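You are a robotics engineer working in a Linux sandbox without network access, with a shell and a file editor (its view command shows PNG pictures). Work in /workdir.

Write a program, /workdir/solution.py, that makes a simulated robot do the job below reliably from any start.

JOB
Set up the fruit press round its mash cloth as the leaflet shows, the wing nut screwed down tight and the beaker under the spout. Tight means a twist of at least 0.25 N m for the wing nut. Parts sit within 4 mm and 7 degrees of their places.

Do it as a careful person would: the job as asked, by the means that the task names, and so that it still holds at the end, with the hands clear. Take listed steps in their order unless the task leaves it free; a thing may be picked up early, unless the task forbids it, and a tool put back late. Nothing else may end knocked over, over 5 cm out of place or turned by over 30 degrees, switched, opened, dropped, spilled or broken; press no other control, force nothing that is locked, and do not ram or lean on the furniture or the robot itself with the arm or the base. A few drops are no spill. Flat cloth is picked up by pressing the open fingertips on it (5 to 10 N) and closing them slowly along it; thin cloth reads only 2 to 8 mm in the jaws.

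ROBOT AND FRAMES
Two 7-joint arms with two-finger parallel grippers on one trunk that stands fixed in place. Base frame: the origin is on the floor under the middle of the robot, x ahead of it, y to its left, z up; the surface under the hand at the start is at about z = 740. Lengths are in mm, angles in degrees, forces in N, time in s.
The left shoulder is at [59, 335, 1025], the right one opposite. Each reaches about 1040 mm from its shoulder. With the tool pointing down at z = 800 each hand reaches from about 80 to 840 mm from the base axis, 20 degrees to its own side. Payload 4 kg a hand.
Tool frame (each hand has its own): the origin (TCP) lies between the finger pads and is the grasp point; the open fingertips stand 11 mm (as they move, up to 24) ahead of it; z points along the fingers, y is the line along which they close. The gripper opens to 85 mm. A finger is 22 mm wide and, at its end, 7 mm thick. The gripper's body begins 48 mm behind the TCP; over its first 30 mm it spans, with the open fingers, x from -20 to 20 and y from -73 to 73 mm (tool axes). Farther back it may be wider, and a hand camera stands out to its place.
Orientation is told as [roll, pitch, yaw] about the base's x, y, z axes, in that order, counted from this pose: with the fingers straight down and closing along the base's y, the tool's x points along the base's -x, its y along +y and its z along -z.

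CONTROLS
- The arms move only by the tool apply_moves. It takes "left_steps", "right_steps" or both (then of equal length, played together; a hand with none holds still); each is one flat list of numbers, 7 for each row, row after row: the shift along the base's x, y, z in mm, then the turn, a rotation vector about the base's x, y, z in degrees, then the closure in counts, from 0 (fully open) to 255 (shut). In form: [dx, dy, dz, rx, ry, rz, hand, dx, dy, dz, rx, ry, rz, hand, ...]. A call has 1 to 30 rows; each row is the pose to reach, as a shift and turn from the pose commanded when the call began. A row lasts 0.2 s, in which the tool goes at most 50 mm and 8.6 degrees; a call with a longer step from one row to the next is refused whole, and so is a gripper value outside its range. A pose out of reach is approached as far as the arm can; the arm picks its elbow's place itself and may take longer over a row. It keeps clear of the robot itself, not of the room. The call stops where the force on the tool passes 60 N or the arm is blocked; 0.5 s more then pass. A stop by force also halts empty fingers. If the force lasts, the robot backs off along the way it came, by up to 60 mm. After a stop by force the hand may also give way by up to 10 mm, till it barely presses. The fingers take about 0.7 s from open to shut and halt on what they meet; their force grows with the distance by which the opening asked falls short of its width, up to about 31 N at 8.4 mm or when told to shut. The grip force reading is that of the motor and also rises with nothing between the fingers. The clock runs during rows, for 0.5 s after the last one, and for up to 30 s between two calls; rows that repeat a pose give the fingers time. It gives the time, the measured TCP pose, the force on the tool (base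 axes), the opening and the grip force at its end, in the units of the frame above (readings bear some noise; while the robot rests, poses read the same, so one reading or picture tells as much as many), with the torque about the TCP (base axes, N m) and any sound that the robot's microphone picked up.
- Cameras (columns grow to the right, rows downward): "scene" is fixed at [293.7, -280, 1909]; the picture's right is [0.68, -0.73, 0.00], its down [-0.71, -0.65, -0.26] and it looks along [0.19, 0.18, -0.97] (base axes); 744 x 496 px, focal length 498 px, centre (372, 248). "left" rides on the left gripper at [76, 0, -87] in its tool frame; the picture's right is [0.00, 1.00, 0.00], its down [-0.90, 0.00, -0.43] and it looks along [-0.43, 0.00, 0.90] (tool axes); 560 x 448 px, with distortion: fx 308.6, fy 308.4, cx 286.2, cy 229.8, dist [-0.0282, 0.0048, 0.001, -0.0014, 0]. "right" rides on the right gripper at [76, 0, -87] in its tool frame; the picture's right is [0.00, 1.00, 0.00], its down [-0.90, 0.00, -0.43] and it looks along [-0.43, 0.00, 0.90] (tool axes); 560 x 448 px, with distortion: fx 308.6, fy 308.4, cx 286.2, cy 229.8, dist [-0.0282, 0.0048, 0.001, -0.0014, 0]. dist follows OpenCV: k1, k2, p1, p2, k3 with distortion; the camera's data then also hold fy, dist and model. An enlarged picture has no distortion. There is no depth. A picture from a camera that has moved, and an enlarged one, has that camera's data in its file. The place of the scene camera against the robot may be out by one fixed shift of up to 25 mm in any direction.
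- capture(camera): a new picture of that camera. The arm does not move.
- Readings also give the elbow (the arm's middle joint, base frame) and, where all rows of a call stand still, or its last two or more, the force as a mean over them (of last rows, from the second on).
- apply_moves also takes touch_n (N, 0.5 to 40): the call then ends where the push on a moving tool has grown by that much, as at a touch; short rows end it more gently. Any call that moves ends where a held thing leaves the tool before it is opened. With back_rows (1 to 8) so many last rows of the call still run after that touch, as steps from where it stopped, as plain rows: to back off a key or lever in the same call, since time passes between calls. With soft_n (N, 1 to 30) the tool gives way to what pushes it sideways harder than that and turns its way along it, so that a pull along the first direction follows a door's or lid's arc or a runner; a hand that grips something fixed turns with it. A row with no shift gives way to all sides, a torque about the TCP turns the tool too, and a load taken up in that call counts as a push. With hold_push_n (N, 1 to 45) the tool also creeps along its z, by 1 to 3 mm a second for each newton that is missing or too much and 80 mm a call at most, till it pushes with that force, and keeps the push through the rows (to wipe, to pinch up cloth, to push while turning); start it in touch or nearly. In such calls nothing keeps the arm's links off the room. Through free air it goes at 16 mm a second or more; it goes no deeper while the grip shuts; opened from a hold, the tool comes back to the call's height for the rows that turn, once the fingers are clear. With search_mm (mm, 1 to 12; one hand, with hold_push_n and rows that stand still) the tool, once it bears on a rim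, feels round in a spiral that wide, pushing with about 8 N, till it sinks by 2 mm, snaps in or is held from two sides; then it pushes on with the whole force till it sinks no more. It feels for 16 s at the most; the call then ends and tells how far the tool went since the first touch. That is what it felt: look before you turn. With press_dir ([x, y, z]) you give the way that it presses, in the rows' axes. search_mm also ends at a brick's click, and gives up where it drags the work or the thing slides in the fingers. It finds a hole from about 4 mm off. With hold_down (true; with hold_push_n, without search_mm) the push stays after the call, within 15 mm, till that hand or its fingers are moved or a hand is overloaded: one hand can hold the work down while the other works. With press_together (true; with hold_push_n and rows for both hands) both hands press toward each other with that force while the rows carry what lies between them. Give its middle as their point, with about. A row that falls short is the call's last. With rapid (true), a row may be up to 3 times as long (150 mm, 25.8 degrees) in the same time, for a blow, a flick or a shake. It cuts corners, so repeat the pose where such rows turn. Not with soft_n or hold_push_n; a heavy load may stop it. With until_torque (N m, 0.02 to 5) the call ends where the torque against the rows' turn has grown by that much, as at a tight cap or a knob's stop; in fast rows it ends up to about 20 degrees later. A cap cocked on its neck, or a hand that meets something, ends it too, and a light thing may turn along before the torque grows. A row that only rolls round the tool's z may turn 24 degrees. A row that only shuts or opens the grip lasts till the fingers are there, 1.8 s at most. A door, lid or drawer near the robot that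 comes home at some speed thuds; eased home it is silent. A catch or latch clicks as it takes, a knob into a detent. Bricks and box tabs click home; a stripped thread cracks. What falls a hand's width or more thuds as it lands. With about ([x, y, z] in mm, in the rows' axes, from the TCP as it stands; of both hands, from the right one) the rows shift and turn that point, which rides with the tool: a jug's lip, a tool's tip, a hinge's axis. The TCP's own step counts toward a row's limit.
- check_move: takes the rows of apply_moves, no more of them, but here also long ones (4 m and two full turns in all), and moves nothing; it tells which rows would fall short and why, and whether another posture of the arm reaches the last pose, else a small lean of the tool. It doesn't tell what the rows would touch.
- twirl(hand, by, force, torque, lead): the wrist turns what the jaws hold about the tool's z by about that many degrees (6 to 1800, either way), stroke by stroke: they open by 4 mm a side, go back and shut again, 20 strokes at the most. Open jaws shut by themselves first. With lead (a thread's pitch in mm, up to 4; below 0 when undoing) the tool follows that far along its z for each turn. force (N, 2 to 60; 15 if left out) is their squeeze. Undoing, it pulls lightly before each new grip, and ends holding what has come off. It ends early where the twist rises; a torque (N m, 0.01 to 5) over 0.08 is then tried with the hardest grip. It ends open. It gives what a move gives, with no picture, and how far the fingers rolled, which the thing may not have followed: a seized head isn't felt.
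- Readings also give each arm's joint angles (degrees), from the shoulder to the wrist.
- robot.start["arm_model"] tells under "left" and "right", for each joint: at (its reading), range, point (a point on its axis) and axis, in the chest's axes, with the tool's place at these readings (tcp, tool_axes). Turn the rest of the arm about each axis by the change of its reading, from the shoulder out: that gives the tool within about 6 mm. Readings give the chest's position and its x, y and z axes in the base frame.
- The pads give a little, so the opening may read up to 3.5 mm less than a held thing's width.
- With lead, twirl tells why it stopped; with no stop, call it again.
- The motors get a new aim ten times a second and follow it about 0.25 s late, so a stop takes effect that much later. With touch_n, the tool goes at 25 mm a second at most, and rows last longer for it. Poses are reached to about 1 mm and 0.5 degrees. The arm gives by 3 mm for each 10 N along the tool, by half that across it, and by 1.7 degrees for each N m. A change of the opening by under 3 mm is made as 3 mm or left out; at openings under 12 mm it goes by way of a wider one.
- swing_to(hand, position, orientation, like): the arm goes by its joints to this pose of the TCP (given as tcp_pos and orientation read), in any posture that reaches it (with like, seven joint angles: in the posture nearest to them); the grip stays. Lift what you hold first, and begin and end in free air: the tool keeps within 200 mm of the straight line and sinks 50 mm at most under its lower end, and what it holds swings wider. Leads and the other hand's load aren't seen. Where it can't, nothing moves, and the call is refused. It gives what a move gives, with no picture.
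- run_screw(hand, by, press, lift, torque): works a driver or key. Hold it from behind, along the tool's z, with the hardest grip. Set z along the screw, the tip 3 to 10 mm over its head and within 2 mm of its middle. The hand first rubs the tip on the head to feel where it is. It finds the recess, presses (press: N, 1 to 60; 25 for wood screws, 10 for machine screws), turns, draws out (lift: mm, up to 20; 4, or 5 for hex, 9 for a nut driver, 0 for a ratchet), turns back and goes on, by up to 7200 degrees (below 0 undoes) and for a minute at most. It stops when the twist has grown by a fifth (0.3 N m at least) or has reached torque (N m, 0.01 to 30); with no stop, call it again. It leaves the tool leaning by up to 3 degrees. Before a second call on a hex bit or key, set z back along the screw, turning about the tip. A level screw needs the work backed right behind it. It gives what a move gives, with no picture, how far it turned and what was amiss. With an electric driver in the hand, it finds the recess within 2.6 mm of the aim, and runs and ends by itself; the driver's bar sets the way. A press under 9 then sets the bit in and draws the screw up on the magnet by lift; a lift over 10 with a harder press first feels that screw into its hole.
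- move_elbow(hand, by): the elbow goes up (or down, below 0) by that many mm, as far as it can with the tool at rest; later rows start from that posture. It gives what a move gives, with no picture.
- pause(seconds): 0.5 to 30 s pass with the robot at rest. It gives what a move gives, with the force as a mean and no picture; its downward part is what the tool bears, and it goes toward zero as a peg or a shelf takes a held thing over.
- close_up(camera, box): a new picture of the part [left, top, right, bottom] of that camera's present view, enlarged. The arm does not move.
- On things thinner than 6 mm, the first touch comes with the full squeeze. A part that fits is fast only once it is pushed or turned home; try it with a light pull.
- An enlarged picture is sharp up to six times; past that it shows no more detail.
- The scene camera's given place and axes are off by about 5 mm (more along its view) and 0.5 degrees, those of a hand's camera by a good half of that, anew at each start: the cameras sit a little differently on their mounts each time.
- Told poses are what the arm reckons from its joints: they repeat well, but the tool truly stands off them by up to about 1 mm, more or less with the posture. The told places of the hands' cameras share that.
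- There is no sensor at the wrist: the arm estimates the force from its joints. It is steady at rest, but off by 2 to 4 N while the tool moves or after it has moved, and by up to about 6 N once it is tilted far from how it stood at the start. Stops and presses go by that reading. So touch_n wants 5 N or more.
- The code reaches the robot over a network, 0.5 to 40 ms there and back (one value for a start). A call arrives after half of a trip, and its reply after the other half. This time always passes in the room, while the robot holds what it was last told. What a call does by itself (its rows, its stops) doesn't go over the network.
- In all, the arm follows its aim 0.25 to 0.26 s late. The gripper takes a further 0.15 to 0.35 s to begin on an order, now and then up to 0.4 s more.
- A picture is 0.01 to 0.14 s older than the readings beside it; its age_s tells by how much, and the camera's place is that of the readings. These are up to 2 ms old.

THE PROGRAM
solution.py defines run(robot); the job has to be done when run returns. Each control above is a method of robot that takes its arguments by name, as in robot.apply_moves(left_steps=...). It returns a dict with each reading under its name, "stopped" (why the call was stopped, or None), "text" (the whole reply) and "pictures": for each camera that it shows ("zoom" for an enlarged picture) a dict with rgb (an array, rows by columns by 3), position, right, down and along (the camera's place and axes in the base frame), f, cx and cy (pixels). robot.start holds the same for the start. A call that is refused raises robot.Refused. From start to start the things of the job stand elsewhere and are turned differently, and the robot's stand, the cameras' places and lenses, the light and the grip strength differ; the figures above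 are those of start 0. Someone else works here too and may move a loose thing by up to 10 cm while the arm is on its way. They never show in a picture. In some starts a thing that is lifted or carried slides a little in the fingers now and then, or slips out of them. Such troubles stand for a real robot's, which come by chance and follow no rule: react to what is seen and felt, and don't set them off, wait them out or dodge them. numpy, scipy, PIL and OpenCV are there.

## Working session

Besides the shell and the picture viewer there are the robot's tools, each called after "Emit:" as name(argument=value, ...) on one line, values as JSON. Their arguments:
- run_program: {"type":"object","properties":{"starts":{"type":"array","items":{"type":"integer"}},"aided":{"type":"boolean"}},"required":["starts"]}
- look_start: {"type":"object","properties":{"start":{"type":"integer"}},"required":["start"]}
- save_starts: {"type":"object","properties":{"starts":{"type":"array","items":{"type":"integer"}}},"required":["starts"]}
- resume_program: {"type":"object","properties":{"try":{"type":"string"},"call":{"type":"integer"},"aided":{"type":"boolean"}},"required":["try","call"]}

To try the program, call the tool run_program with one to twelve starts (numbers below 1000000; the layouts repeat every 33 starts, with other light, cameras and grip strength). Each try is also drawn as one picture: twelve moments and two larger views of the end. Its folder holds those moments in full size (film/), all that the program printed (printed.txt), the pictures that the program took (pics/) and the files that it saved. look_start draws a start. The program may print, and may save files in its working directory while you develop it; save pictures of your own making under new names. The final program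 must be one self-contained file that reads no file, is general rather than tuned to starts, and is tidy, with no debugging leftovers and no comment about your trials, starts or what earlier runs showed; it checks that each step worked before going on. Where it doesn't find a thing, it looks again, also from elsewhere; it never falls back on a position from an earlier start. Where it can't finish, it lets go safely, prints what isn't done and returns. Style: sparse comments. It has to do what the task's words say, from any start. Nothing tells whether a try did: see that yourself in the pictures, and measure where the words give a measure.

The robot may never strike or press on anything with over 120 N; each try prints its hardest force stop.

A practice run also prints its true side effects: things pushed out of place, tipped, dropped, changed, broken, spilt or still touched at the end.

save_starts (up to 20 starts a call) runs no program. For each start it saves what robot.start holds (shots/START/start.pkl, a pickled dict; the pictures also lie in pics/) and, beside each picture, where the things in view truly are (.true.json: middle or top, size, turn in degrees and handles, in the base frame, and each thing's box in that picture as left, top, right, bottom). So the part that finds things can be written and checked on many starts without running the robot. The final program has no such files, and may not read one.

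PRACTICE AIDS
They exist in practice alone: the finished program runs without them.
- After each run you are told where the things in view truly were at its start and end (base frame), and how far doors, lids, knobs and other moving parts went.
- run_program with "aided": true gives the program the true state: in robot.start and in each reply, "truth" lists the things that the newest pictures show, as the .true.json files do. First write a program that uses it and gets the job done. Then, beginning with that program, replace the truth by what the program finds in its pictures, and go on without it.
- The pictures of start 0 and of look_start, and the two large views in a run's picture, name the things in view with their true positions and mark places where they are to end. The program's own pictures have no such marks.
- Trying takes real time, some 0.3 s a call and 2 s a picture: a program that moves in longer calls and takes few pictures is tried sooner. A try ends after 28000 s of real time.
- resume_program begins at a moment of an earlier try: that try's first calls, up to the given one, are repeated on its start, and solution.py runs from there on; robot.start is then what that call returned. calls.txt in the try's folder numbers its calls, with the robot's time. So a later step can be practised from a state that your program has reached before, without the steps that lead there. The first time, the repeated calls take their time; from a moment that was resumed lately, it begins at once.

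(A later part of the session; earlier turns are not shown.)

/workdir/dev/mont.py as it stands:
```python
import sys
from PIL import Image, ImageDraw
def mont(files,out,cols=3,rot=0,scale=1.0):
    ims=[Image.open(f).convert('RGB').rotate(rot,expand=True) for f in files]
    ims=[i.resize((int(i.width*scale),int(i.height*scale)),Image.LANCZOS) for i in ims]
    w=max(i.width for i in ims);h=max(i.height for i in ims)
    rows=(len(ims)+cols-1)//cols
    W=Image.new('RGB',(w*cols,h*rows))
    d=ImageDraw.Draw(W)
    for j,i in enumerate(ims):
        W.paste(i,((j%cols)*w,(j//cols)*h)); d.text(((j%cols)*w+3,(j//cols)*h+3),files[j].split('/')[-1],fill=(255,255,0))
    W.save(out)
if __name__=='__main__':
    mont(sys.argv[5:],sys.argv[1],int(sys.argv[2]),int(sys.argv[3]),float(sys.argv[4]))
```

Emit:
run_program(starts=[12,3,11,16,17,14])

```text
start 12: the program ran to its end; ended at 1953 s after 848 calls; force stops 0; side effects: none; picture: runs/030_start12/film.png
truly, at the start (base frame, mm): press base middle [566.0, -26.0, 863.0], turned -85.0 degrees; basket half middle [753.0, 201.0, 786.0], turned -82.0 degrees; locking staple middle [616.0, -216.0, 767.0], turned -61.0 degrees; basket half middle [677.0, 432.0, 786.0], turned -165.0 degrees; locking staple middle [647.0, -272.0, 767.0], turned -61.0 degrees; half board middle [414.0, 219.0, 753.0], turned -178.0 degrees; half board middle [526.0, 218.0, 753.0], turned -5.0 degrees; notched block middle [370.0, -110.0, 750.0], turned 73.0 degrees; notched block middle [400.0, -294.0, 750.0], turned 36.0 degrees; notched block middle [681.0, -431.0, 750.0], turned -4.0 degrees; notched block middle [419.0, -359.0, 750.0], turned 180.0 degrees; pressure plate middle [550.0, -503.0, 750.0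], turned -90.0 degrees; juice beaker middle [580.0, -417.0, 766.0], turned -87.0 degrees; wing nut middle [520.0, -279.0, 755.0], turned -66.0 degrees; staple block middle [631.0, -244.0, 755.0], turned -61.0 degrees
truly, at the end (base frame, mm): press base middle [566.0, -26.0, 863.0], turned -85.0 degrees; basket half middle [597.0, -56.0, 864.0], turned -85.0 degrees; locking staple middle [518.0, -30.0, 899.0], turned -85.0 degrees; basket half middle [591.0, 9.0, 864.0], turned 95.0 degrees; locking staple middle [670.0, -15.0, 899.0], turned -85.0 degrees; half board middle [591.0, 5.0, 901.0], turned 96.0 degrees; half board middle [597.0, -51.0, 901.0], turned -85.0 degrees; notched block middle [618.0, -21.0, 918.0], turned -85.0 degrees; notched block middle [596.0, -47.0, 932.0], turned -174.0 degrees; notched block middle [570.0, -26.0, 918.0], turned -84.0 degrees; notched block middle [592.0, 1.0, 932.0], turned 5.0 degrees; pressure plate middle [594.0, -24.0, 952.0], turned 167.0 degrees; juice beaker middle [468.0, -35.0, 780.0], turned 36.0 degrees; wing nut middle [594.0, -23.0, 977.0], turned 121.0 degrees
Setback: the staple is not where it was
Setback: test drop
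Setback: test drop
Setback: no half board is in sight
Setback: the notched block is not where it was
Setback: test drop
Setback: test drop
Setback: test drop
Setback: test drop
The fruit press is set up.
MB 453 calls 848 real time 2080 cpu 464

start 3: the program ran to its end; ended at 1291 s after 607 calls; force stops 0; side effects: none; picture: runs/030_start3/film.png
truly, at the start (base frame, mm): press base middle [643.0, 11.0, 863.0], turned -89.0 degrees; basket half middle [722.0, 201.0, 786.0], turned -82.0 degrees; locking staple middle [646.0, -183.0, 767.0], turned -127.0 degrees; basket half middle [754.0, 351.0, 786.0], turned 38.0 degrees; locking staple middle [608.0, -233.0, 767.0], turned -127.0 degrees; half board middle [450.0, -38.0, 753.0], turned 12.0 degrees; half board middle [497.0, 303.0, 753.0], turned 75.0 degrees; notched block middle [481.0, -145.0, 750.0], turned 178.0 degrees; notched block middle [530.0, -217.0, 750.0], turned -71.0 degrees; notched block middle [499.0, -321.0, 750.0], turned 131.0 degrees; notched block middle [732.0, -372.0, 750.0], turned 24.0 degrees; pressure plate middle [539.0, -425.0, 750.0], turned -24.0 degrees; juice beaker middle [854.0, -68.0, 766.0], turned -165.0 degrees; wing nut middle [629.0, -302.0, 755.0], turned 5.0 degrees; staple block middle [627.0, -208.0, 755.0], turned -127.0 degrees
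truly, at the end (base frame, mm): press base middle [672.0, 4.0, 863.0], turned -89.0 degrees; basket half middle [701.0, -28.0, 864.0], turned -88.0 degrees; locking staple middle [776.0, 6.0, 899.0], turned -88.0 degrees; basket half middle [700.0, 38.0, 864.0], turned 91.0 degrees; locking staple middle [624.0, 3.0, 899.0], turned -87.0 degrees; half board middle [701.0, -23.0, 901.0], turned -89.0 degrees; half board middle [700.0, 32.0, 901.0], turned 91.0 degrees; notched block middle [724.0, 5.0, 918.0], turned 92.0 degrees; notched block middle [675.0, 4.0, 918.0], turned -89.0 degrees; notched block middle [699.0, 28.0, 932.0], turned -178.0 degrees; notched block middle [701.0, -20.0, 932.0], turned 2.0 degrees; pressure plate middle [699.0, 4.0, 952.0], turned 140.0 degrees; juice beaker middle [574.0, 2.0, 780.0], turned 136.0 degrees; wing nut middle [700.0, 5.0, 977.0], turned 127.0 degrees
Setback: the basket half is not where it was
Setback: the basket half is not where it was
Setback: the staple is not where it was
Setback: the staple is not where it was
Setback: test drop
Setback: test drop
The fruit press is set up.
MB 453 calls 607 real time 1488 cpu 268

start 11: the program ran to its end; ended at 2467 s after 1020 calls; force stops 0; side effects: press block2 on the floor; picture: runs/030_start11/film.png
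truly, at the start (base frame, mm): press base middle [585.0, 2.0, 863.0], turned 91.0 degrees; basket half middle [921.0, 108.0, 786.0], turned -34.0 degrees; locking staple middle [658.0, -188.0, 767.0], turned -93.0 degrees; basket half middle [791.0, 345.0, 786.0], turned 117.0 degrees; locking staple middle [654.0, -252.0, 767.0], turned -93.0 degrees; half board middle [596.0, 224.0, 753.0], turned -91.0 degrees; half board middle [620.0, 357.0, 753.0], turned -58.0 degrees; notched block middle [642.0, -398.0, 750.0], turned 84.0 degrees; notched block middle [755.0, -281.0, 750.0], turned 178.0 degrees; notched block middle [771.0, -387.0, 750.0], turned -53.0 degrees; notched block middle [703.0, -485.0, 750.0], turned 123.0 degrees; pressure plate middle [543.0, -368.0, 750.0], turned -150.0 degrees; juice beaker middle [804.0, -193.0, 766.0], turned 45.0 degrees; wing nut middle [565.0, -250.0, 755.0], turned 144.0 degrees; staple block middle [656.0, -220.0, 755.0], turned -93.0 degrees
truly, at the end (base frame, mm): press base middle [585.0, 2.0, 863.0], turned 91.0 degrees; basket half middle [559.0, -32.0, 864.0], turned -90.0 degrees; locking staple middle [634.0, 2.0, 899.0], turned -88.0 degrees; basket half middle [557.0, 34.0, 864.0], turned 91.0 degrees; locking staple middle [482.0, 1.0, 899.0], turned -88.0 degrees; half board middle [559.0, -27.0, 901.0], turned -90.0 degrees; half board middle [558.0, 29.0, 901.0], turned 91.0 degrees; notched block middle [558.0, 26.0, 932.0], turned -179.0 degrees; notched block middle [582.0, 2.0, 918.0], turned -90.0 degrees; notched block middle [535.0, 1.0, 918.0], turned 91.0 degrees; pressure plate middle [543.0, -368.0, 750.0], turned -150.0 degrees; juice beaker middle [804.0, -193.0, 766.0], turned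 45.0 degrees; wing nut middle [565.0, -250.0, 755.0], turned 144.0 degrees
Setback: the basket half is not where it was
Setback: test drop
Setback: the staple is not where it was
Setback: test drop
Setback: test drop
Setback: test drop
Setback: the arm was stopped: out of reach
Setback: test drop
Setback: the notched block is not where it was
Setback: no upper block is in sight
Setback: no upper block is in sight
Setback: no upper block is in sight
Setback: no upper block is in sight
Not done: upper block, pressure plate, wing nut, beaker, tightening the wing nut
MB 503 calls 1020 real time 2468 cpu 718

start 16: the program ran to its end; ended at 598 s after 223 calls; force stops 0; side effects: none; picture: runs/030_start16/film.png
truly, at the start (base frame, mm): press base middle [627.0, -107.0, 863.0], turned -82.0 degrees; basket half middle [735.0, 136.0, 786.0], turned 163.0 degrees; locking staple middle [583.0, -342.0, 767.0], turned -90.0 degrees; basket half middle [699.0, 338.0, 786.0], turned -105.0 degrees; locking staple middle [582.0, -406.0, 767.0], turned -90.0 degrees; half board middle [434.0, 183.0, 753.0], turned -177.0 degrees; half board middle [513.0, 317.0, 753.0], turned -93.0 degrees; notched block middle [410.0, -427.0, 750.0], turned 46.0 degrees; notched block middle [422.0, -128.0, 750.0], turned -120.0 degrees; notched block middle [499.0, -435.0, 750.0], turned -85.0 degrees; notched block middle [398.0, -313.0, 750.0], turned 42.0 degrees; pressure plate middle [682.0, -579.0, 750.0], turned -52.0 degrees; juice beaker middle [722.0, -424.0, 766.0], turned -11.0 degrees; wing nut middle [566.0, -538.0, 755.0], turned 37.0 degrees; staple block middle [583.0, -374.0, 755.0], turned -90.0 degrees
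truly, at the end (base frame, mm): press base middle [627.0, -107.0, 863.0], turned -82.0 degrees; basket half middle [651.0, -71.0, 864.0], turned 98.0 degrees; locking staple middle [583.0, -342.0, 767.0], turned -90.0 degrees; basket half middle [704.0, 348.0, 786.0], turned -99.0 degrees; locking staple middle [582.0, -406.0, 767.0], turned -90.0 degrees; half board middle [434.0, 183.0, 753.0], turned -177.0 degrees; half board middle [513.0, 317.0, 753.0], turned -93.0 degrees; notched block middle [410.0, -427.0, 750.0], turned 46.0 degrees; notched block middle [422.0, -128.0, 750.0], turned -120.0 degrees; notched block middle [499.0, -435.0, 750.0], turned -85.0 degrees; notched block middle [398.0, -313.0, 750.0], turned 42.0 degrees; pressure plate middle [682.0, -579.0, 750.0], turned -52.0 degrees; juice beaker middle [722.0, -424.0, 766.0], turned -11.0 degrees; wing nut middle [566.0, -538.0, 755.0], turned 37.0 degrees; staple block middle [583.0, -374.0, 755.0], turned -90.0 degrees
Setback: test drop
Setback: the basket half is not where it was
Setback: the fingers did not get hold of the basket half
Setback: the fingers did not get hold of the basket half
Setback: the fingers did not get hold of the basket half
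Not done: basket half, staple, staple, half board, half board, lower block, lower block, upper block, upper block, pressure plate, wing nut, beaker, tightening the wing nut
MB 448 calls 223 real time 759 cpu 232

start 17: the program ran to its end; ended at 868 s after 334 calls; force stops 0; side effects: none; picture: runs/030_start17/film.png
truly, at the start (base frame, mm): press base middle [635.0, 33.0, 863.0], turned -93.0 degrees; basket half middle [736.0, 219.0, 786.0], turned -99.0 degrees; locking staple middle [719.0, -167.0, 767.0], turned -80.0 degrees; basket half middle [680.0, 399.0, 786.0], turned -118.0 degrees; locking staple middle [730.0, -230.0, 767.0], turned -80.0 degrees; half board middle [559.0, 238.0, 753.0], turned 134.0 degrees; half board middle [508.0, 381.0, 753.0], turned -79.0 degrees; notched block middle [498.0, -358.0, 750.0], turned 65.0 degrees; notched block middle [793.0, -153.0, 750.0], turned -107.0 degrees; notched block middle [862.0, 73.0, 750.0], turned 147.0 degrees; notched block middle [671.0, -391.0, 750.0], turned 19.0 degrees; pressure plate middle [613.0, -235.0, 750.0], turned -89.0 degrees; juice beaker middle [486.0, -207.0, 766.0], turned 32.0 degrees; wing nut middle [783.0, -397.0, 755.0], turned -88.0 degrees; staple block middle [724.0, -199.0, 755.0], turned -80.0 degrees
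truly, at the end (base frame, mm): press base middle [635.0, 33.0, 863.0], turned -93.0 degrees; basket half middle [664.0, 64.0, 864.0], turned 87.0 degrees; locking staple middle [587.0, 36.0, 899.0], turned -92.0 degrees; basket half middle [661.0, -1.0, 864.0], turned -93.0 degrees; locking staple middle [703.0, -116.0, 759.0], turned 100.0 degrees; half board middle [565.0, 220.0, 753.0], turned 119.0 degrees; half board middle [459.0, 422.0, 753.0], turned -29.0 degrees; notched block middle [498.0, -358.0, 750.0], turned 65.0 degrees; notched block middle [793.0, -153.0, 750.0], turned -107.0 degrees; notched block middle [862.0, 73.0, 750.0], turned 147.0 degrees; notched block middle [671.0, -391.0, 750.0], turned 19.0 degrees; pressure plate middle [613.0, -235.0, 750.0], turned -89.0 degrees; juice beaker middle [486.0, -207.0, 766.0], turned 32.0 degrees; wing nut middle [783.0, -397.0, 755.0], turned -88.0 degrees
Setback: test drop
Setback: test drop
Setback: the staple cannot be brought to its place
Setback: the staple cannot be brought to its place
Setback: the staple cannot be brought to its place
Setback: the staple cannot be brought to its place
Not done: staple, half board, half board, lower block, lower block, upper block, upper block, pressure plate, wing nut, beaker, tightening the wing nut
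MB 453 calls 334 real time 1129 cpu 379

start 14: the program ran to its end; ended at 739 s after 321 calls; force stops 0; side effects: none; picture: runs/030_start14/film.png
truly, at the start (base frame, mm): press base middle [603.0, 80.0, 863.0], turned -90.0 degrees; basket half middle [697.0, 277.0, 786.0], turned 84.0 degrees; locking staple middle [637.0, -148.0, 767.0], turned -91.0 degrees; basket half middle [658.0, 469.0, 786.0], turned 152.0 degrees; locking staple middle [635.0, -212.0, 767.0], turned -91.0 degrees; half board middle [496.0, 310.0, 753.0], turned 8.0 degrees; half board middle [466.0, 448.0, 753.0], turned -116.0 degrees; notched block middle [447.0, -124.0, 750.0], turned 98.0 degrees; notched block middle [711.0, -174.0, 750.0], turned -48.0 degrees; notched block middle [558.0, -172.0, 750.0], turned 30.0 degrees; notched block middle [630.0, -76.0, 750.0], turned 20.0 degrees; pressure plate middle [449.0, -284.0, 750.0], turned -111.0 degrees; juice beaker middle [662.0, -331.0, 766.0], turned 45.0 degrees; wing nut middle [487.0, -370.0, 755.0], turned -7.0 degrees; staple block middle [636.0, -180.0, 755.0], turned -91.0 degrees
truly, at the end (base frame, mm): press base middle [603.0, 80.0, 863.0], turned -90.0 degrees; basket half middle [630.0, 112.0, 864.0], turned 90.0 degrees; locking staple middle [554.0, 79.0, 899.0], turned -90.0 degrees; basket half middle [630.0, 47.0, 864.0], turned -89.0 degrees; locking staple middle [680.0, -148.0, 753.0], turned -73.0 degrees; half board middle [496.0, 310.0, 753.0], turned 8.0 degrees; half board middle [466.0, 448.0, 753.0], turned -116.0 degrees; notched block middle [447.0, -124.0, 750.0], turned 98.0 degrees; notched block middle [713.0, -172.0, 750.0], turned -54.0 degrees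; notched block middle [558.0, -172.0, 750.0], turned 30.0 degrees; notched block middle [630.0, -76.0, 750.0], turned 20.0 degrees; pressure plate middle [449.0, -284.0, 750.0], turned -111.0 degrees; juice beaker middle [662.0, -331.0, 766.0], turned 45.0 degrees; wing nut middle [487.0, -370.0, 755.0], turned -7.0 degrees
Setback: test drop
Setback: test drop
Setback: the staple is not where it was
Setback: the staple cannot be brought to its place
Setback: the staple cannot be brought to its place
Setback: the staple cannot be brought to its place
Not done: staple, half board, half board, lower block, lower block, upper block, upper block, pressure plate, wing nut, beaker, tightening the wing nut
MB 453 calls 321 real time 1050 cpu 356
```

```bash
cd /workdir && grep -v "^\[[0-9]*\]     go " runs/030_start16/notes.txt | sed -n '/=== basket/,$p' | cut -c1-220 | grep -v "still there" | tail -90
```

```text
[79]   line up [ 0.08  0.33 -0.03  0.01 -0.09  0.04] lag [-0.3   0.3  -0.43 -0.09 -0.1  -0.02]
[79] MARK lower
[80]   lowered:  left 1.0 force [1.5 1.3 2.6] lag [ 0.15  0.59  1.98 -0.18 -0.3  -0.16]
[81]   let go: gap 18.8 force [ 1.6  2.1 -1.6] way [-50.47  12.51  25.7 ]
[82] MARK step
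[82] === basket half left cost 0.6 width 7 lean 24 clock 211.7
[85] elbow 36 [-3.8, 47.3, -16.7, 71.9, -13.3, 59.6, 89.2] [-0.15  0.18  0.13  0.2  -0.   -0.1 ] 225.1
[86] confirm basket half [-1.52 -0.13  0.05  0.    0.    0.02] e0.68 c0.82 n0.26
[89]   gripped None gap 8.4 of 7 force [-0.1 -0.1  1.2] off [ 0.09  0.16  0.14 -0.15  0.06  0.03]
[90]   grasp [ 0.6   0.03  0.2   0.47 -0.32 -1.45] e0.71
[93]   hold [ 0.6   0.03  0.2   0.45 -0.32 -1.45] e0.73/0.73/0.72 gap 8.4 f [-0.3  0.3 -2.8]
[95]   hold [ 0.6   0.01  0.21  0.45 -0.35 -1.51] e0.68/0.70/0.70 gap 8.4 f [ 1.9  0.3 -1.3]
[95]   assembly [ 1.49 -0.31  0.01 -0.01 -0.    0.09] e0.82
[97]   hold [ 0.59 -0.01  0.21  0.47 -0.38 -1.54] e0.71/0.73/0.73 gap 8.4 f [-0.1 -2.3 -0.2]
[97]   assembly [-0.15  1.   -0.09 -0.   -0.    0.01] e0.88
[100]   hold [ 0.57 -0.02  0.22  0.49 -0.4  -1.57] e0.73/0.74/0.74 gap 8.4 f [ 0.1 -1.9 -2.3]
[100]   assembly [ 0.11  0.09 -0.01  0.    0.   -0.03] e0.90
[100]   line up [ 0.18 -0.29 -0.04 -0.01 -0.04 -0.04] lag [ 0.23 -0.01 -0.3   0.07  0.06 -0.05]
[100] MARK lower
[101]   lowered:  left 0.9 force [ 0.9 -2.4 -0.4] lag [ 0.58  0.32  1.86 -0.1   0.08  0.01]
[102]   let go: gap 12.8 force [-0.2 -0.5 -0.4] way [ 0.  0. 58.]
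[104]   assembly [-0.13 -0.2   0.05 -0.   -0.    0.  ] e0.91
[104] VERIFY basket half 1.0 mm 0.3 deg e0.71/0.64
[104]   colours 0.00 0.00
[104] MARK step
[104] TEST MOVE basket half by [ 40.68 -65.  ] from [709.52 369.59]
[104] === basket half left cost 1.1 width 7 lean 32 clock 250.5
[106] confirm basket half [-0.98  2.85  0.   -0.   -0.    1.91] e0.06 c0.03 n0.78
[106] SETBACK the basket half is not where it was
[106] MARK recover
[109] elbow 47 [74.5, 42.3, 20.5, 65.3, 32.3, 65.1, -87.1] [ 0.04 -0.09 -0.11 -0.21 -0.06 -0.11] 261.9
[114] elbow 85 [-0.4, 46.0, -16.8, 58.5, -33.7, 71.0, 89.3] [-0.13 -0.36  0.09  0.    0.07 -0.17] 269.9
[115]   assembly [-1.49 -0.74  0.66  0.03 -0.02 -0.03] e0.67
[115] VERIFY basket half 2.1 mm 0.7 deg e0.62/0.64
[115]   colours 0.73 0.01
[119] elbow 76 [40.8, 28.0, 27.0, 94.9, 22.6, 37.6, -64.5] [ 0.63  0.1  -0.24 -0.19  0.01 -0.22] 279.2
[126] SEEK basket half at [708.6  340.75 750.  ] in 3 views: [array([702.36, 343.88, 774.56])]
[126]   basket half [699. 338. 786.] -105 t0 e0.53 c0.78 n2.9
[126]   basket half [699. 338. 786.] -105 t180 e0.53 c0.78 n2.9
[126]   basket half [702. 337. 786.] -102 t0 e0.36 c0.77 n2.9
[126]   basket half [702. 337. 786.] -102 t180 e0.37 c0.77 n2.9
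[126]   basket half [686. 345. 786.] -130 t0 e0.41 c0.63 n2.9
[126]   basket half [705. 337. 811.] -105 t26 e0.20 c0.55 n2.8
[126]   basket half [700. 330. 795.] -100 t19 e0.20 c0.59 n2.9
[126]   basket half [687. 345. 786.] -130 t180 e0.47 c0.61 n2.9
[126]   basket half [710. 335. 809.] -96 t154 e0.21 c0.54 n2.8
[126] FOUND basket half [699.46 338.03 785.93] -105 t180
[126] MARK step
[126] === detour basket half left cost 3.4 width 7 lean 44 clock 293.6
[129] elbow 105 [-31.4, 64.1, -17.1, 54.9, -25.2, 81.6, 120.3] [-0.32 -0.27  7.35 -0.1  -0.07 -0.01] 334.1
[130] confirm basket half [-0.34 -1.36  0.13  0.   -0.02  0.16] e0.75 c0.92 n1.00
[133]   gripped stopped in row 1 (left hand): the force on the tool changed by as much as was asked; the commanded pose now lies on the row's line, as far along as the tool got gap 24.9 of 7 force [0.3 0.7 0.6] off [ 3.5
[135] SETBACK the fingers did not get hold of the basket half
[135] MARK recover
[138] elbow 79 [75.8, 43.2, 22.4, 65.5, 31.1, 64.7, -87.4] [-1.17 -2.15 -7.11 -0.04 -0.12  0.23] 351.3
[143] elbow 82 [-1.7, 46.1, -19.8, 59.2, -31.5, 69.6, 88.1] [-0.04 -0.82 -1.11 -0.    0.07  0.23] 359.2
[144]   assembly [-0.02 -0.11  0.35 -0.   -0.01  0.03] e0.68
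[144] VERIFY basket half 2.2 mm 0.7 deg e0.64/0.63
[144]   colours 0.74 0.01
[148] elbow 46 [39.6, 21.0, 30.9, 106.6, 25.3, 30.7, -62.1] [-0.04 -0.22 -0.24 -0.19  0.   -0.02] 368.8
[166] MARK step
[166] === detour basket half left cost 3.6 width 7 lean 28 clock 405.4
[169] confirm basket half [-1.45  1.86 -0.    0.01 -0.   -0.49] e0.62 c0.89 n0.81
[172]   gripped stopped in row 1 (left hand): the force on the tool changed by as much as was asked; the commanded pose now lies on the row's line, as far along as the tool got gap 26.4 of 7 force [-0.6  0.   2.2] off [ 
[174] SETBACK the fingers did not get hold of the basket half
[174] MARK recover
[181] elbow 58 [-0.8, 45.9, -17.9, 58.9, -32.8, 70.4, 89.0] [-0.21 -0.21 -0.81  0.1  -0.07 -0.23] 464.1
[182]   assembly [-0.1   0.1   0.42 -0.03 -0.04 -0.05] e0.70
[182] VERIFY basket half 2.2 mm 0.6 deg e0.66/0.65
[182]   colours 0.72 0.01
[186] elbow 47 [39.5, 21.1, 31.1, 106.5, 25.1, 30.5, -61.9] [ 0.17 -0.08 -0.14 -0.21 -0.12  0.13] 473.6
[187] gone: basket half [707.48 373.14 832.1 ]
[189] elbow 87 [-41.6, 47.8, -16.7, 71.7, -35.6, 66.6, 105.9] [ 0.1  -0.02 -0.23 -0.19  0.13  0.19] 482.1
[194] elbow 31 [-1.8, 47.0, 21.1, 48.2, -24.9, 84.8, -101.9] [ 0.32  0.17 -0.29 -0.21 -0.24  0.02] 491.3
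[195] SEEK basket half at [725.86 336.41 769.91] in 3 views: [array([714.99, 351.83, 765.16])]
[195]   basket half [705. 346. 786.] -101 t0 e0.58 c0.90 n2.9
[195]   basket half [705. 346. 786.] -101 t180 e0.60 c0.89 n2.9
[195]   basket half [705. 346. 786.] -101 t0 e0.58 c0.91 n2.9
[195]   basket half [705. 346. 786.] -101 t180 e0.60 c0.89 n2.9
[195]   basket half [720. 346. 786.] -76 t0 e0.42 c0.73 n3.0
[195]   basket half [720. 346. 786.] -76 t180 e0.47 c0.71 n3.0
[195]   basket half [697. 359. 819.] -117 t123 e0.19 c0.59 n2.9
[195]   basket half [713. 348. 819.] -81 t45 e0.13 c0.51 n3.0
[195] FOUND basket half [705.15 345.65 786.03] -101 t180
[212] elbow 45 [3.1, 23.0, -28.6, 73.5, 2.3, 86.2, 89.9] [-0.46  0.19  0.02  0.04  0.14 -0.19] 550.3
[213] MARK step
[213] === detour basket half left cost 3.6 width 7 lean 44 clock 550.3
[216] confirm basket half [-1.56 -2.31  0.07  0.   -0.02 -0.41] e0.76 c0.91 n1.00
[219]   gripped stopped in row 1 (left hand): the force on the tool changed by as much as was asked; the commanded pose now lies on the row's line, as far along as the tool got gap 25.2 of 7 force [-0.4  1.2  2.2] off [ 
[221] SETBACK the fingers did not get hold of the basket half
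```

```bash
cd /workdir && for k in 17 14; do echo == $k; grep -E "TEST|FOUND|SEEK|SETBACK|===|MARK|gone" runs/030_start$k/notes.txt | cut -c1-200 | tail -32; done; cat dev/t_mark.py
```

```text
== 17
[105] SEEK half board at [734.47 -41.38 750.  ] in 3 views: []
[113] SEEK half board at [623.3   25.29 933.48] in 3 views: []
[121] SEEK half board at [ 721.1  -139.77  750.  ] in 3 views: []
[147] SEEK half board at [447.34 430.46 743.82] in 3 views: [array([451.47, 429.75, 740.61])]
[147] FOUND half board [460.12 422.11 752.88] -29 t0
[147] MARK step
[147] === detour basket half left cost 3.4 width 7 lean 29 clock 377.6
[161] MARK lower
[164] MARK step
[164] === basket half left cost 0.7 width 7 lean 24 clock 432.2
[180] MARK lower
[184] MARK step
[184] === staple right cost 0.7 width 30 lean 8 clock 462.5
[200] TEST DROP staple at [ 717.34 -208.04  831.56]
[200] SETBACK test drop
[200] MARK recover
[223] SEEK staple at [ 700.6  -116.43  753.4 ] in 6 views: [array([ 702.37, -114.82,  752.28])]
[223] FOUND staple [ 703.64 -116.24  759.05] 100 t180
[223] MARK step
[223] === staple right cost 0.5 width 30 lean 8 clock 524.2
[244] MARK lower
[249] MARK step
[249] SETBACK the staple cannot be brought to its place
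[249] MARK recover
[263] MARK step
[263] SETBACK the staple cannot be brought to its place
[263] MARK recover
[298] MARK step
[298] SETBACK the staple cannot be brought to its place
[298] MARK recover
[332] MARK step
[332] SETBACK the staple cannot be brought to its place
== 14
[100] === basket half left cost 0.7 width 7 lean 24 clock 228.2
[116] MARK lower
[120] MARK step
[120] === staple right cost 0.6 width 30 lean 8 clock 258.7
[137] TEST DROP staple at [ 606.13 -115.    890.58]
[137] SETBACK test drop
[137] MARK recover
[159] SEEK staple at [ 607.37 -233.93  758.21] in 6 views: [array([ 606.78, -232.58,  764.44]), array([ 580.37, -158.15,  895.52])]
[159] FOUND staple [ 608.76 -244.32  757.42] 174 t90
[159] MARK step
[159] === staple right cost 0.4 width 30 lean 8 clock 322.0
[180] MARK lower
[185] MARK step
[185] === detour staple left cost 4.1 width 38 lean 50 clock 368.0
[204] MARK lower
[207] MARK step
[207] === detour staple right cost 4.7 width 6 lean 26 clock 430.5
[227] MARK lower
[231] MARK step
[231] === staple left cost 1.4 width 30 lean 16 clock 467.6
[235] SETBACK the staple is not where it was
[235] MARK recover
[257] SEEK staple at [ 673.29 -151.12  750.25] in 6 views: [array([ 672.44, -152.01,  749.56]), array([634.09, -82.39, 903.28])]
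[257] FOUND staple [ 679.51 -149.27  754.59] -75 t129
[257] MARK step
[257] SETBACK the staple cannot be brought to its place
[257] MARK recover
[288] MARK step
[288] SETBACK the staple cannot be brought to its place
[288] MARK recover
[319] MARK step
[319] SETBACK the staple cannot be brought to its place
# plans on from a mark's state: t_mark.py run:call
exec(open('/workdir/dev/base.py').read())
class Fake:
    start={f'{s}_{k}':v for s in SIDES for k,v in (('tcp_pos',[400,0,1000]),('orientation',[0,0,0]))}
for a in sys.argv[1:]:
    r,n=a.split(':'); M=pickle.load(open(rundir(r)+'/marks.pkl','rb')); st=pickle.loads(M[max(k for k in M if k<=int(n))][1])
    job=Job(Fake()); job.things=[]
    for name,T,p in st['things']:
        t=Thing(KINDS[name],T); t.place=None if p is None else PLACES[p]; job.things.append(t)
    out=[]; t0=time.time(); P=job.next_places()
    while job.next_places() and job.next_places()[0].kind is P[0].kind and len(out)<6:
        try: m=job.choose(job.next_places())
        except Setback as e: out.append('NONE'); break
        u=m.thing; j=best_goal(m.side,u.kind,m.grip,m.spot,[x for x in job.things if x is not u])[1]; l0=180-tilt(m.source@m.grip.pose)
        u.pose=m.spot.poses[j]; u.place=m.spot.place; T=u.pose@m.grip.pose
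        if m.spot.support and not u.place: u.pose=raised(u.pose,-4)
        out.append(f"{'PLACE' if u.place else 'bed' if u.toppled else 'stand'}:{'L' if m.side>0 else 'R'}{m.cost:.1f}/{l0:.0f}>{180-tilt(T):.0f}w{m.grip.width}")
    print(a,' '.join(out),f'{time.time()-t0:.0f}s',flush=True)
```

```bash
cd /workdir && cat dev/sk.py; python dev/sk.py 030_start16 0.7 126 130 && echo ok
```

```text
import sys,glob
sys.path.insert(0,'/workdir/dev')
from mont import mont
run=sorted(glob.glob(f'/workdir/runs/{sys.argv[1]}*'))[0]
fs=[f for a in sys.argv[3:] for f in sorted(glob.glob(f'{run}/sk_{a}*'))]
n=len(fs); cols=1 if n==1 else 2 if n<=4 else 3 if n<=9 else 4
mont(fs,'/tmp/a.png',cols,0,float(sys.argv[2]))
ok
```

View /tmp/a.png

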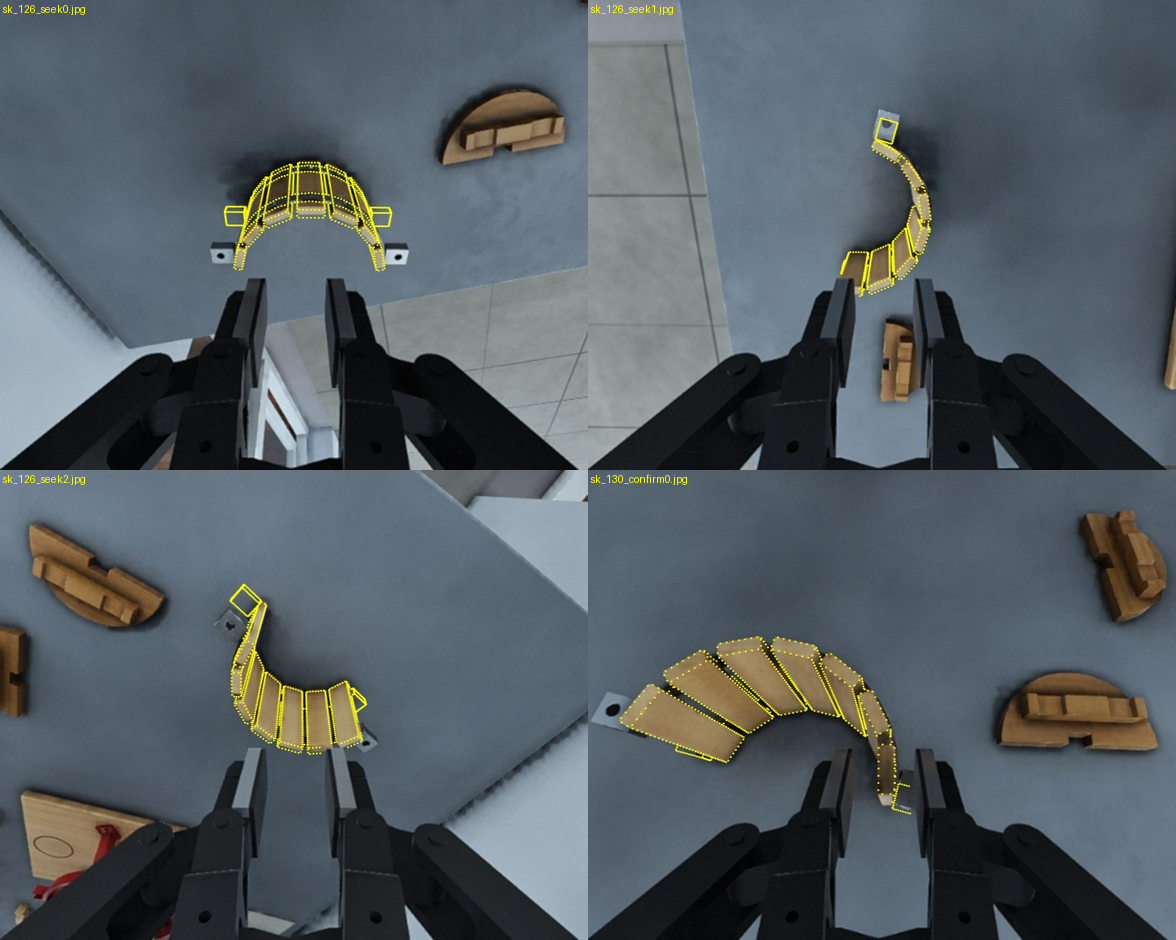

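```bash
cd /workdir && sed -n '/^\[185\] ===/,/^\[235\] SETBACK/p' runs/030_start14/notes.txt | grep -v "    go " | cut -c1-200; ls runs/030_start14 | grep -E "sk_(1[89]|2[0-5])"; python dev/sk.py 030_start14 0.5 226_sight 235_confirm 257_seek
```

```text
[185] === detour staple left cost 4.1 width 38 lean 50 clock 368.0
[189] confirm staple [-0.23  0.18 -0.07  0.   -0.03  0.75] e0.73 c0.89 n1.00
[192]   gripped None gap 38.0 of 38 force [1.3 1.  2.7] off [-0.01 -0.28  0.23 -0.14  0.   -0.07]
[194]   grasp [-0.21  0.37  0.06 -0.05  0.43  0.27] e0.68
[198]   hold [-0.23  0.33  0.06 -0.07  0.48  0.26] e0.62/0.68/0.64 gap 38.0 f [1.6 2.2 0.2]
[201]   hold [-0.29  0.28  0.06 -0.1   0.57  0.26] e0.61/0.68/0.67 gap 38.0 f [1.8 0.  1.8]
[204]   hold [-0.32  0.25  0.06 -0.13  0.63  0.26] e0.60/0.65/0.53 gap 38.0 f [1.4 1.  3.3]
[204]   line up [ 0.12 -0.27  0.09 -0.1   0.06  0.06] lag [-0.35 -0.15 -0.02  0.16  0.04  0.04]
[204] MARK lower
[205]   lowered:  left 2.7 force [0.5 1.6 7.9] lag [ 0.2   0.01  3.65  0.09 -0.12  0.15]
[206]   let go: gap 50.2 force [1.7 0.6 2.6] way [-20.73 -12.74  52.65]
[207] MARK step
[207] === detour staple right cost 4.7 width 6 lean 26 clock 430.5
[211] confirm staple [ 0.57  0.13 -0.03  0.01 -0.   -0.15] e0.66 c0.88 n1.00
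[214]   gripped None gap 6.1 of 6 force [-2.5  0.4  2.3] off [ 0.26  0.44  0.34 -0.15 -0.06  0.01]
[216]   grasp [-0.79  0.19  0.06 -0.25  0.84 -0.23] e0.61
[220]   hold [-4.15 -0.29  2.62 -1.44  2.3  -0.63] e0.42/0.53/0.64 gap 6.1 f [-1.5 -1.3  1.5]
[222] elbow 68 [-16.5, 63.1, -10.5, 74.2, -54.9, 71.4, 131.6] [-0.37  0.04  0.08  0.2  -0.01 -0.01] 457.8
[224]   hold [-4.12 -0.28  2.64 -1.44  2.34 -0.6 ] e0.55/0.44/0.59 gap 6.1 f [-0.8  4.   0.5]
[227]   hold [-4.08 -0.33  2.66 -1.42  2.35 -0.46] e0.64/0.69/0.62 gap 6.1 f [-2.6  1.5  0.5]
[227]   line up [ 0.12 -0.14  0.21 -0.07 -0.16 -0.02] lag [ 0.26 -0.19  0.03  0.07  0.04 -0.08]
[227] MARK lower
[229]   lowered: stopped in row 5 ( left 14.1 force [-2.3  0.6  0. ] lag [ 0.31 -0.37  0.   -0.07  0.02  0.19]
[230]   let go: gap 12.2 force [-2.1  0.8 -0.9] way [  0.1  -29.75  49.79]
[231] MARK step
[231] === staple left cost 1.4 width 30 lean 16 clock 467.6
[235] confirm staple [ 1.28 -2.48 -0.    0.   -0.01 -0.2 ] e0.14 c0.00 n1.00
[235] SETBACK the staple is not where it was
sk_180_sight0.jpg
sk_180_sight1.jpg
sk_185_verify0.jpg
sk_185_verify1.jpg
sk_189_confirm0.jpg
sk_189_confirm1.jpg
sk_201_sight0.jpg
sk_201_sight1.jpg
sk_204_sight0.jpg
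sk_204_sight1.jpg
sk_211_confirm0.jpg
sk_211_confirm1.jpg
sk_224_sight0.jpg
sk_224_sight1.jpg
sk_227_sight0.jpg
sk_227_sight1.jpg
sk_235_confirm0.jpg
sk_235_confirm1.jpg
sk_242_verify0.jpg
sk_242_verify1.jpg
sk_242_verify2.jpg
sk_257_seek0.jpg
sk_257_seek1.jpg
sk_257_seek2.jpg
sk_257_seek3.jpg
sk_257_seek4.jpg
sk_257_seek5.jpg
```

View /tmp/a.png

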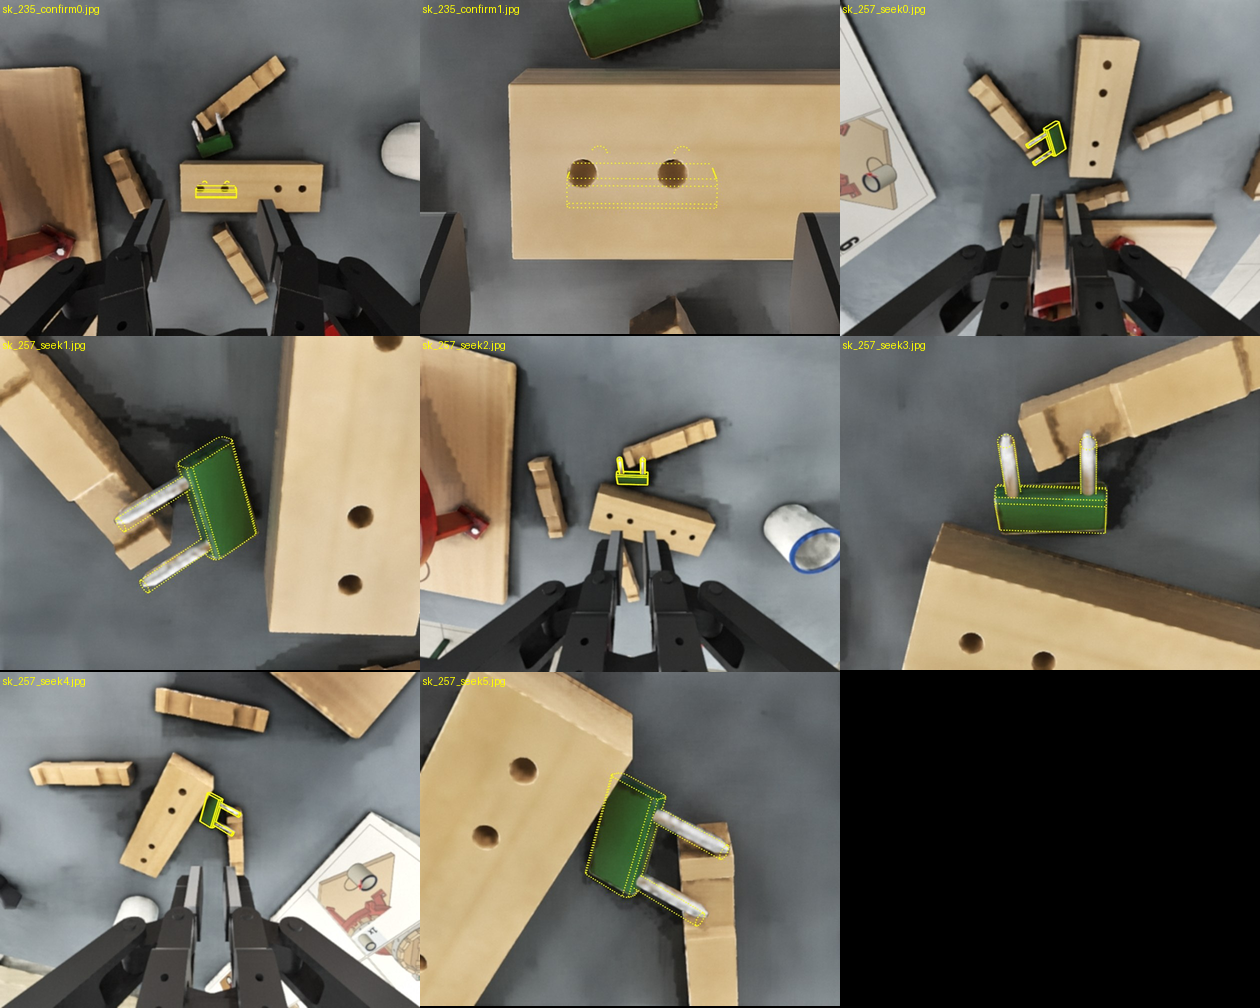

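```bash
cd /workdir && python dev/sk.py 030_start14 0.7 224_sight 227_sight
```

```text
(no output)
```

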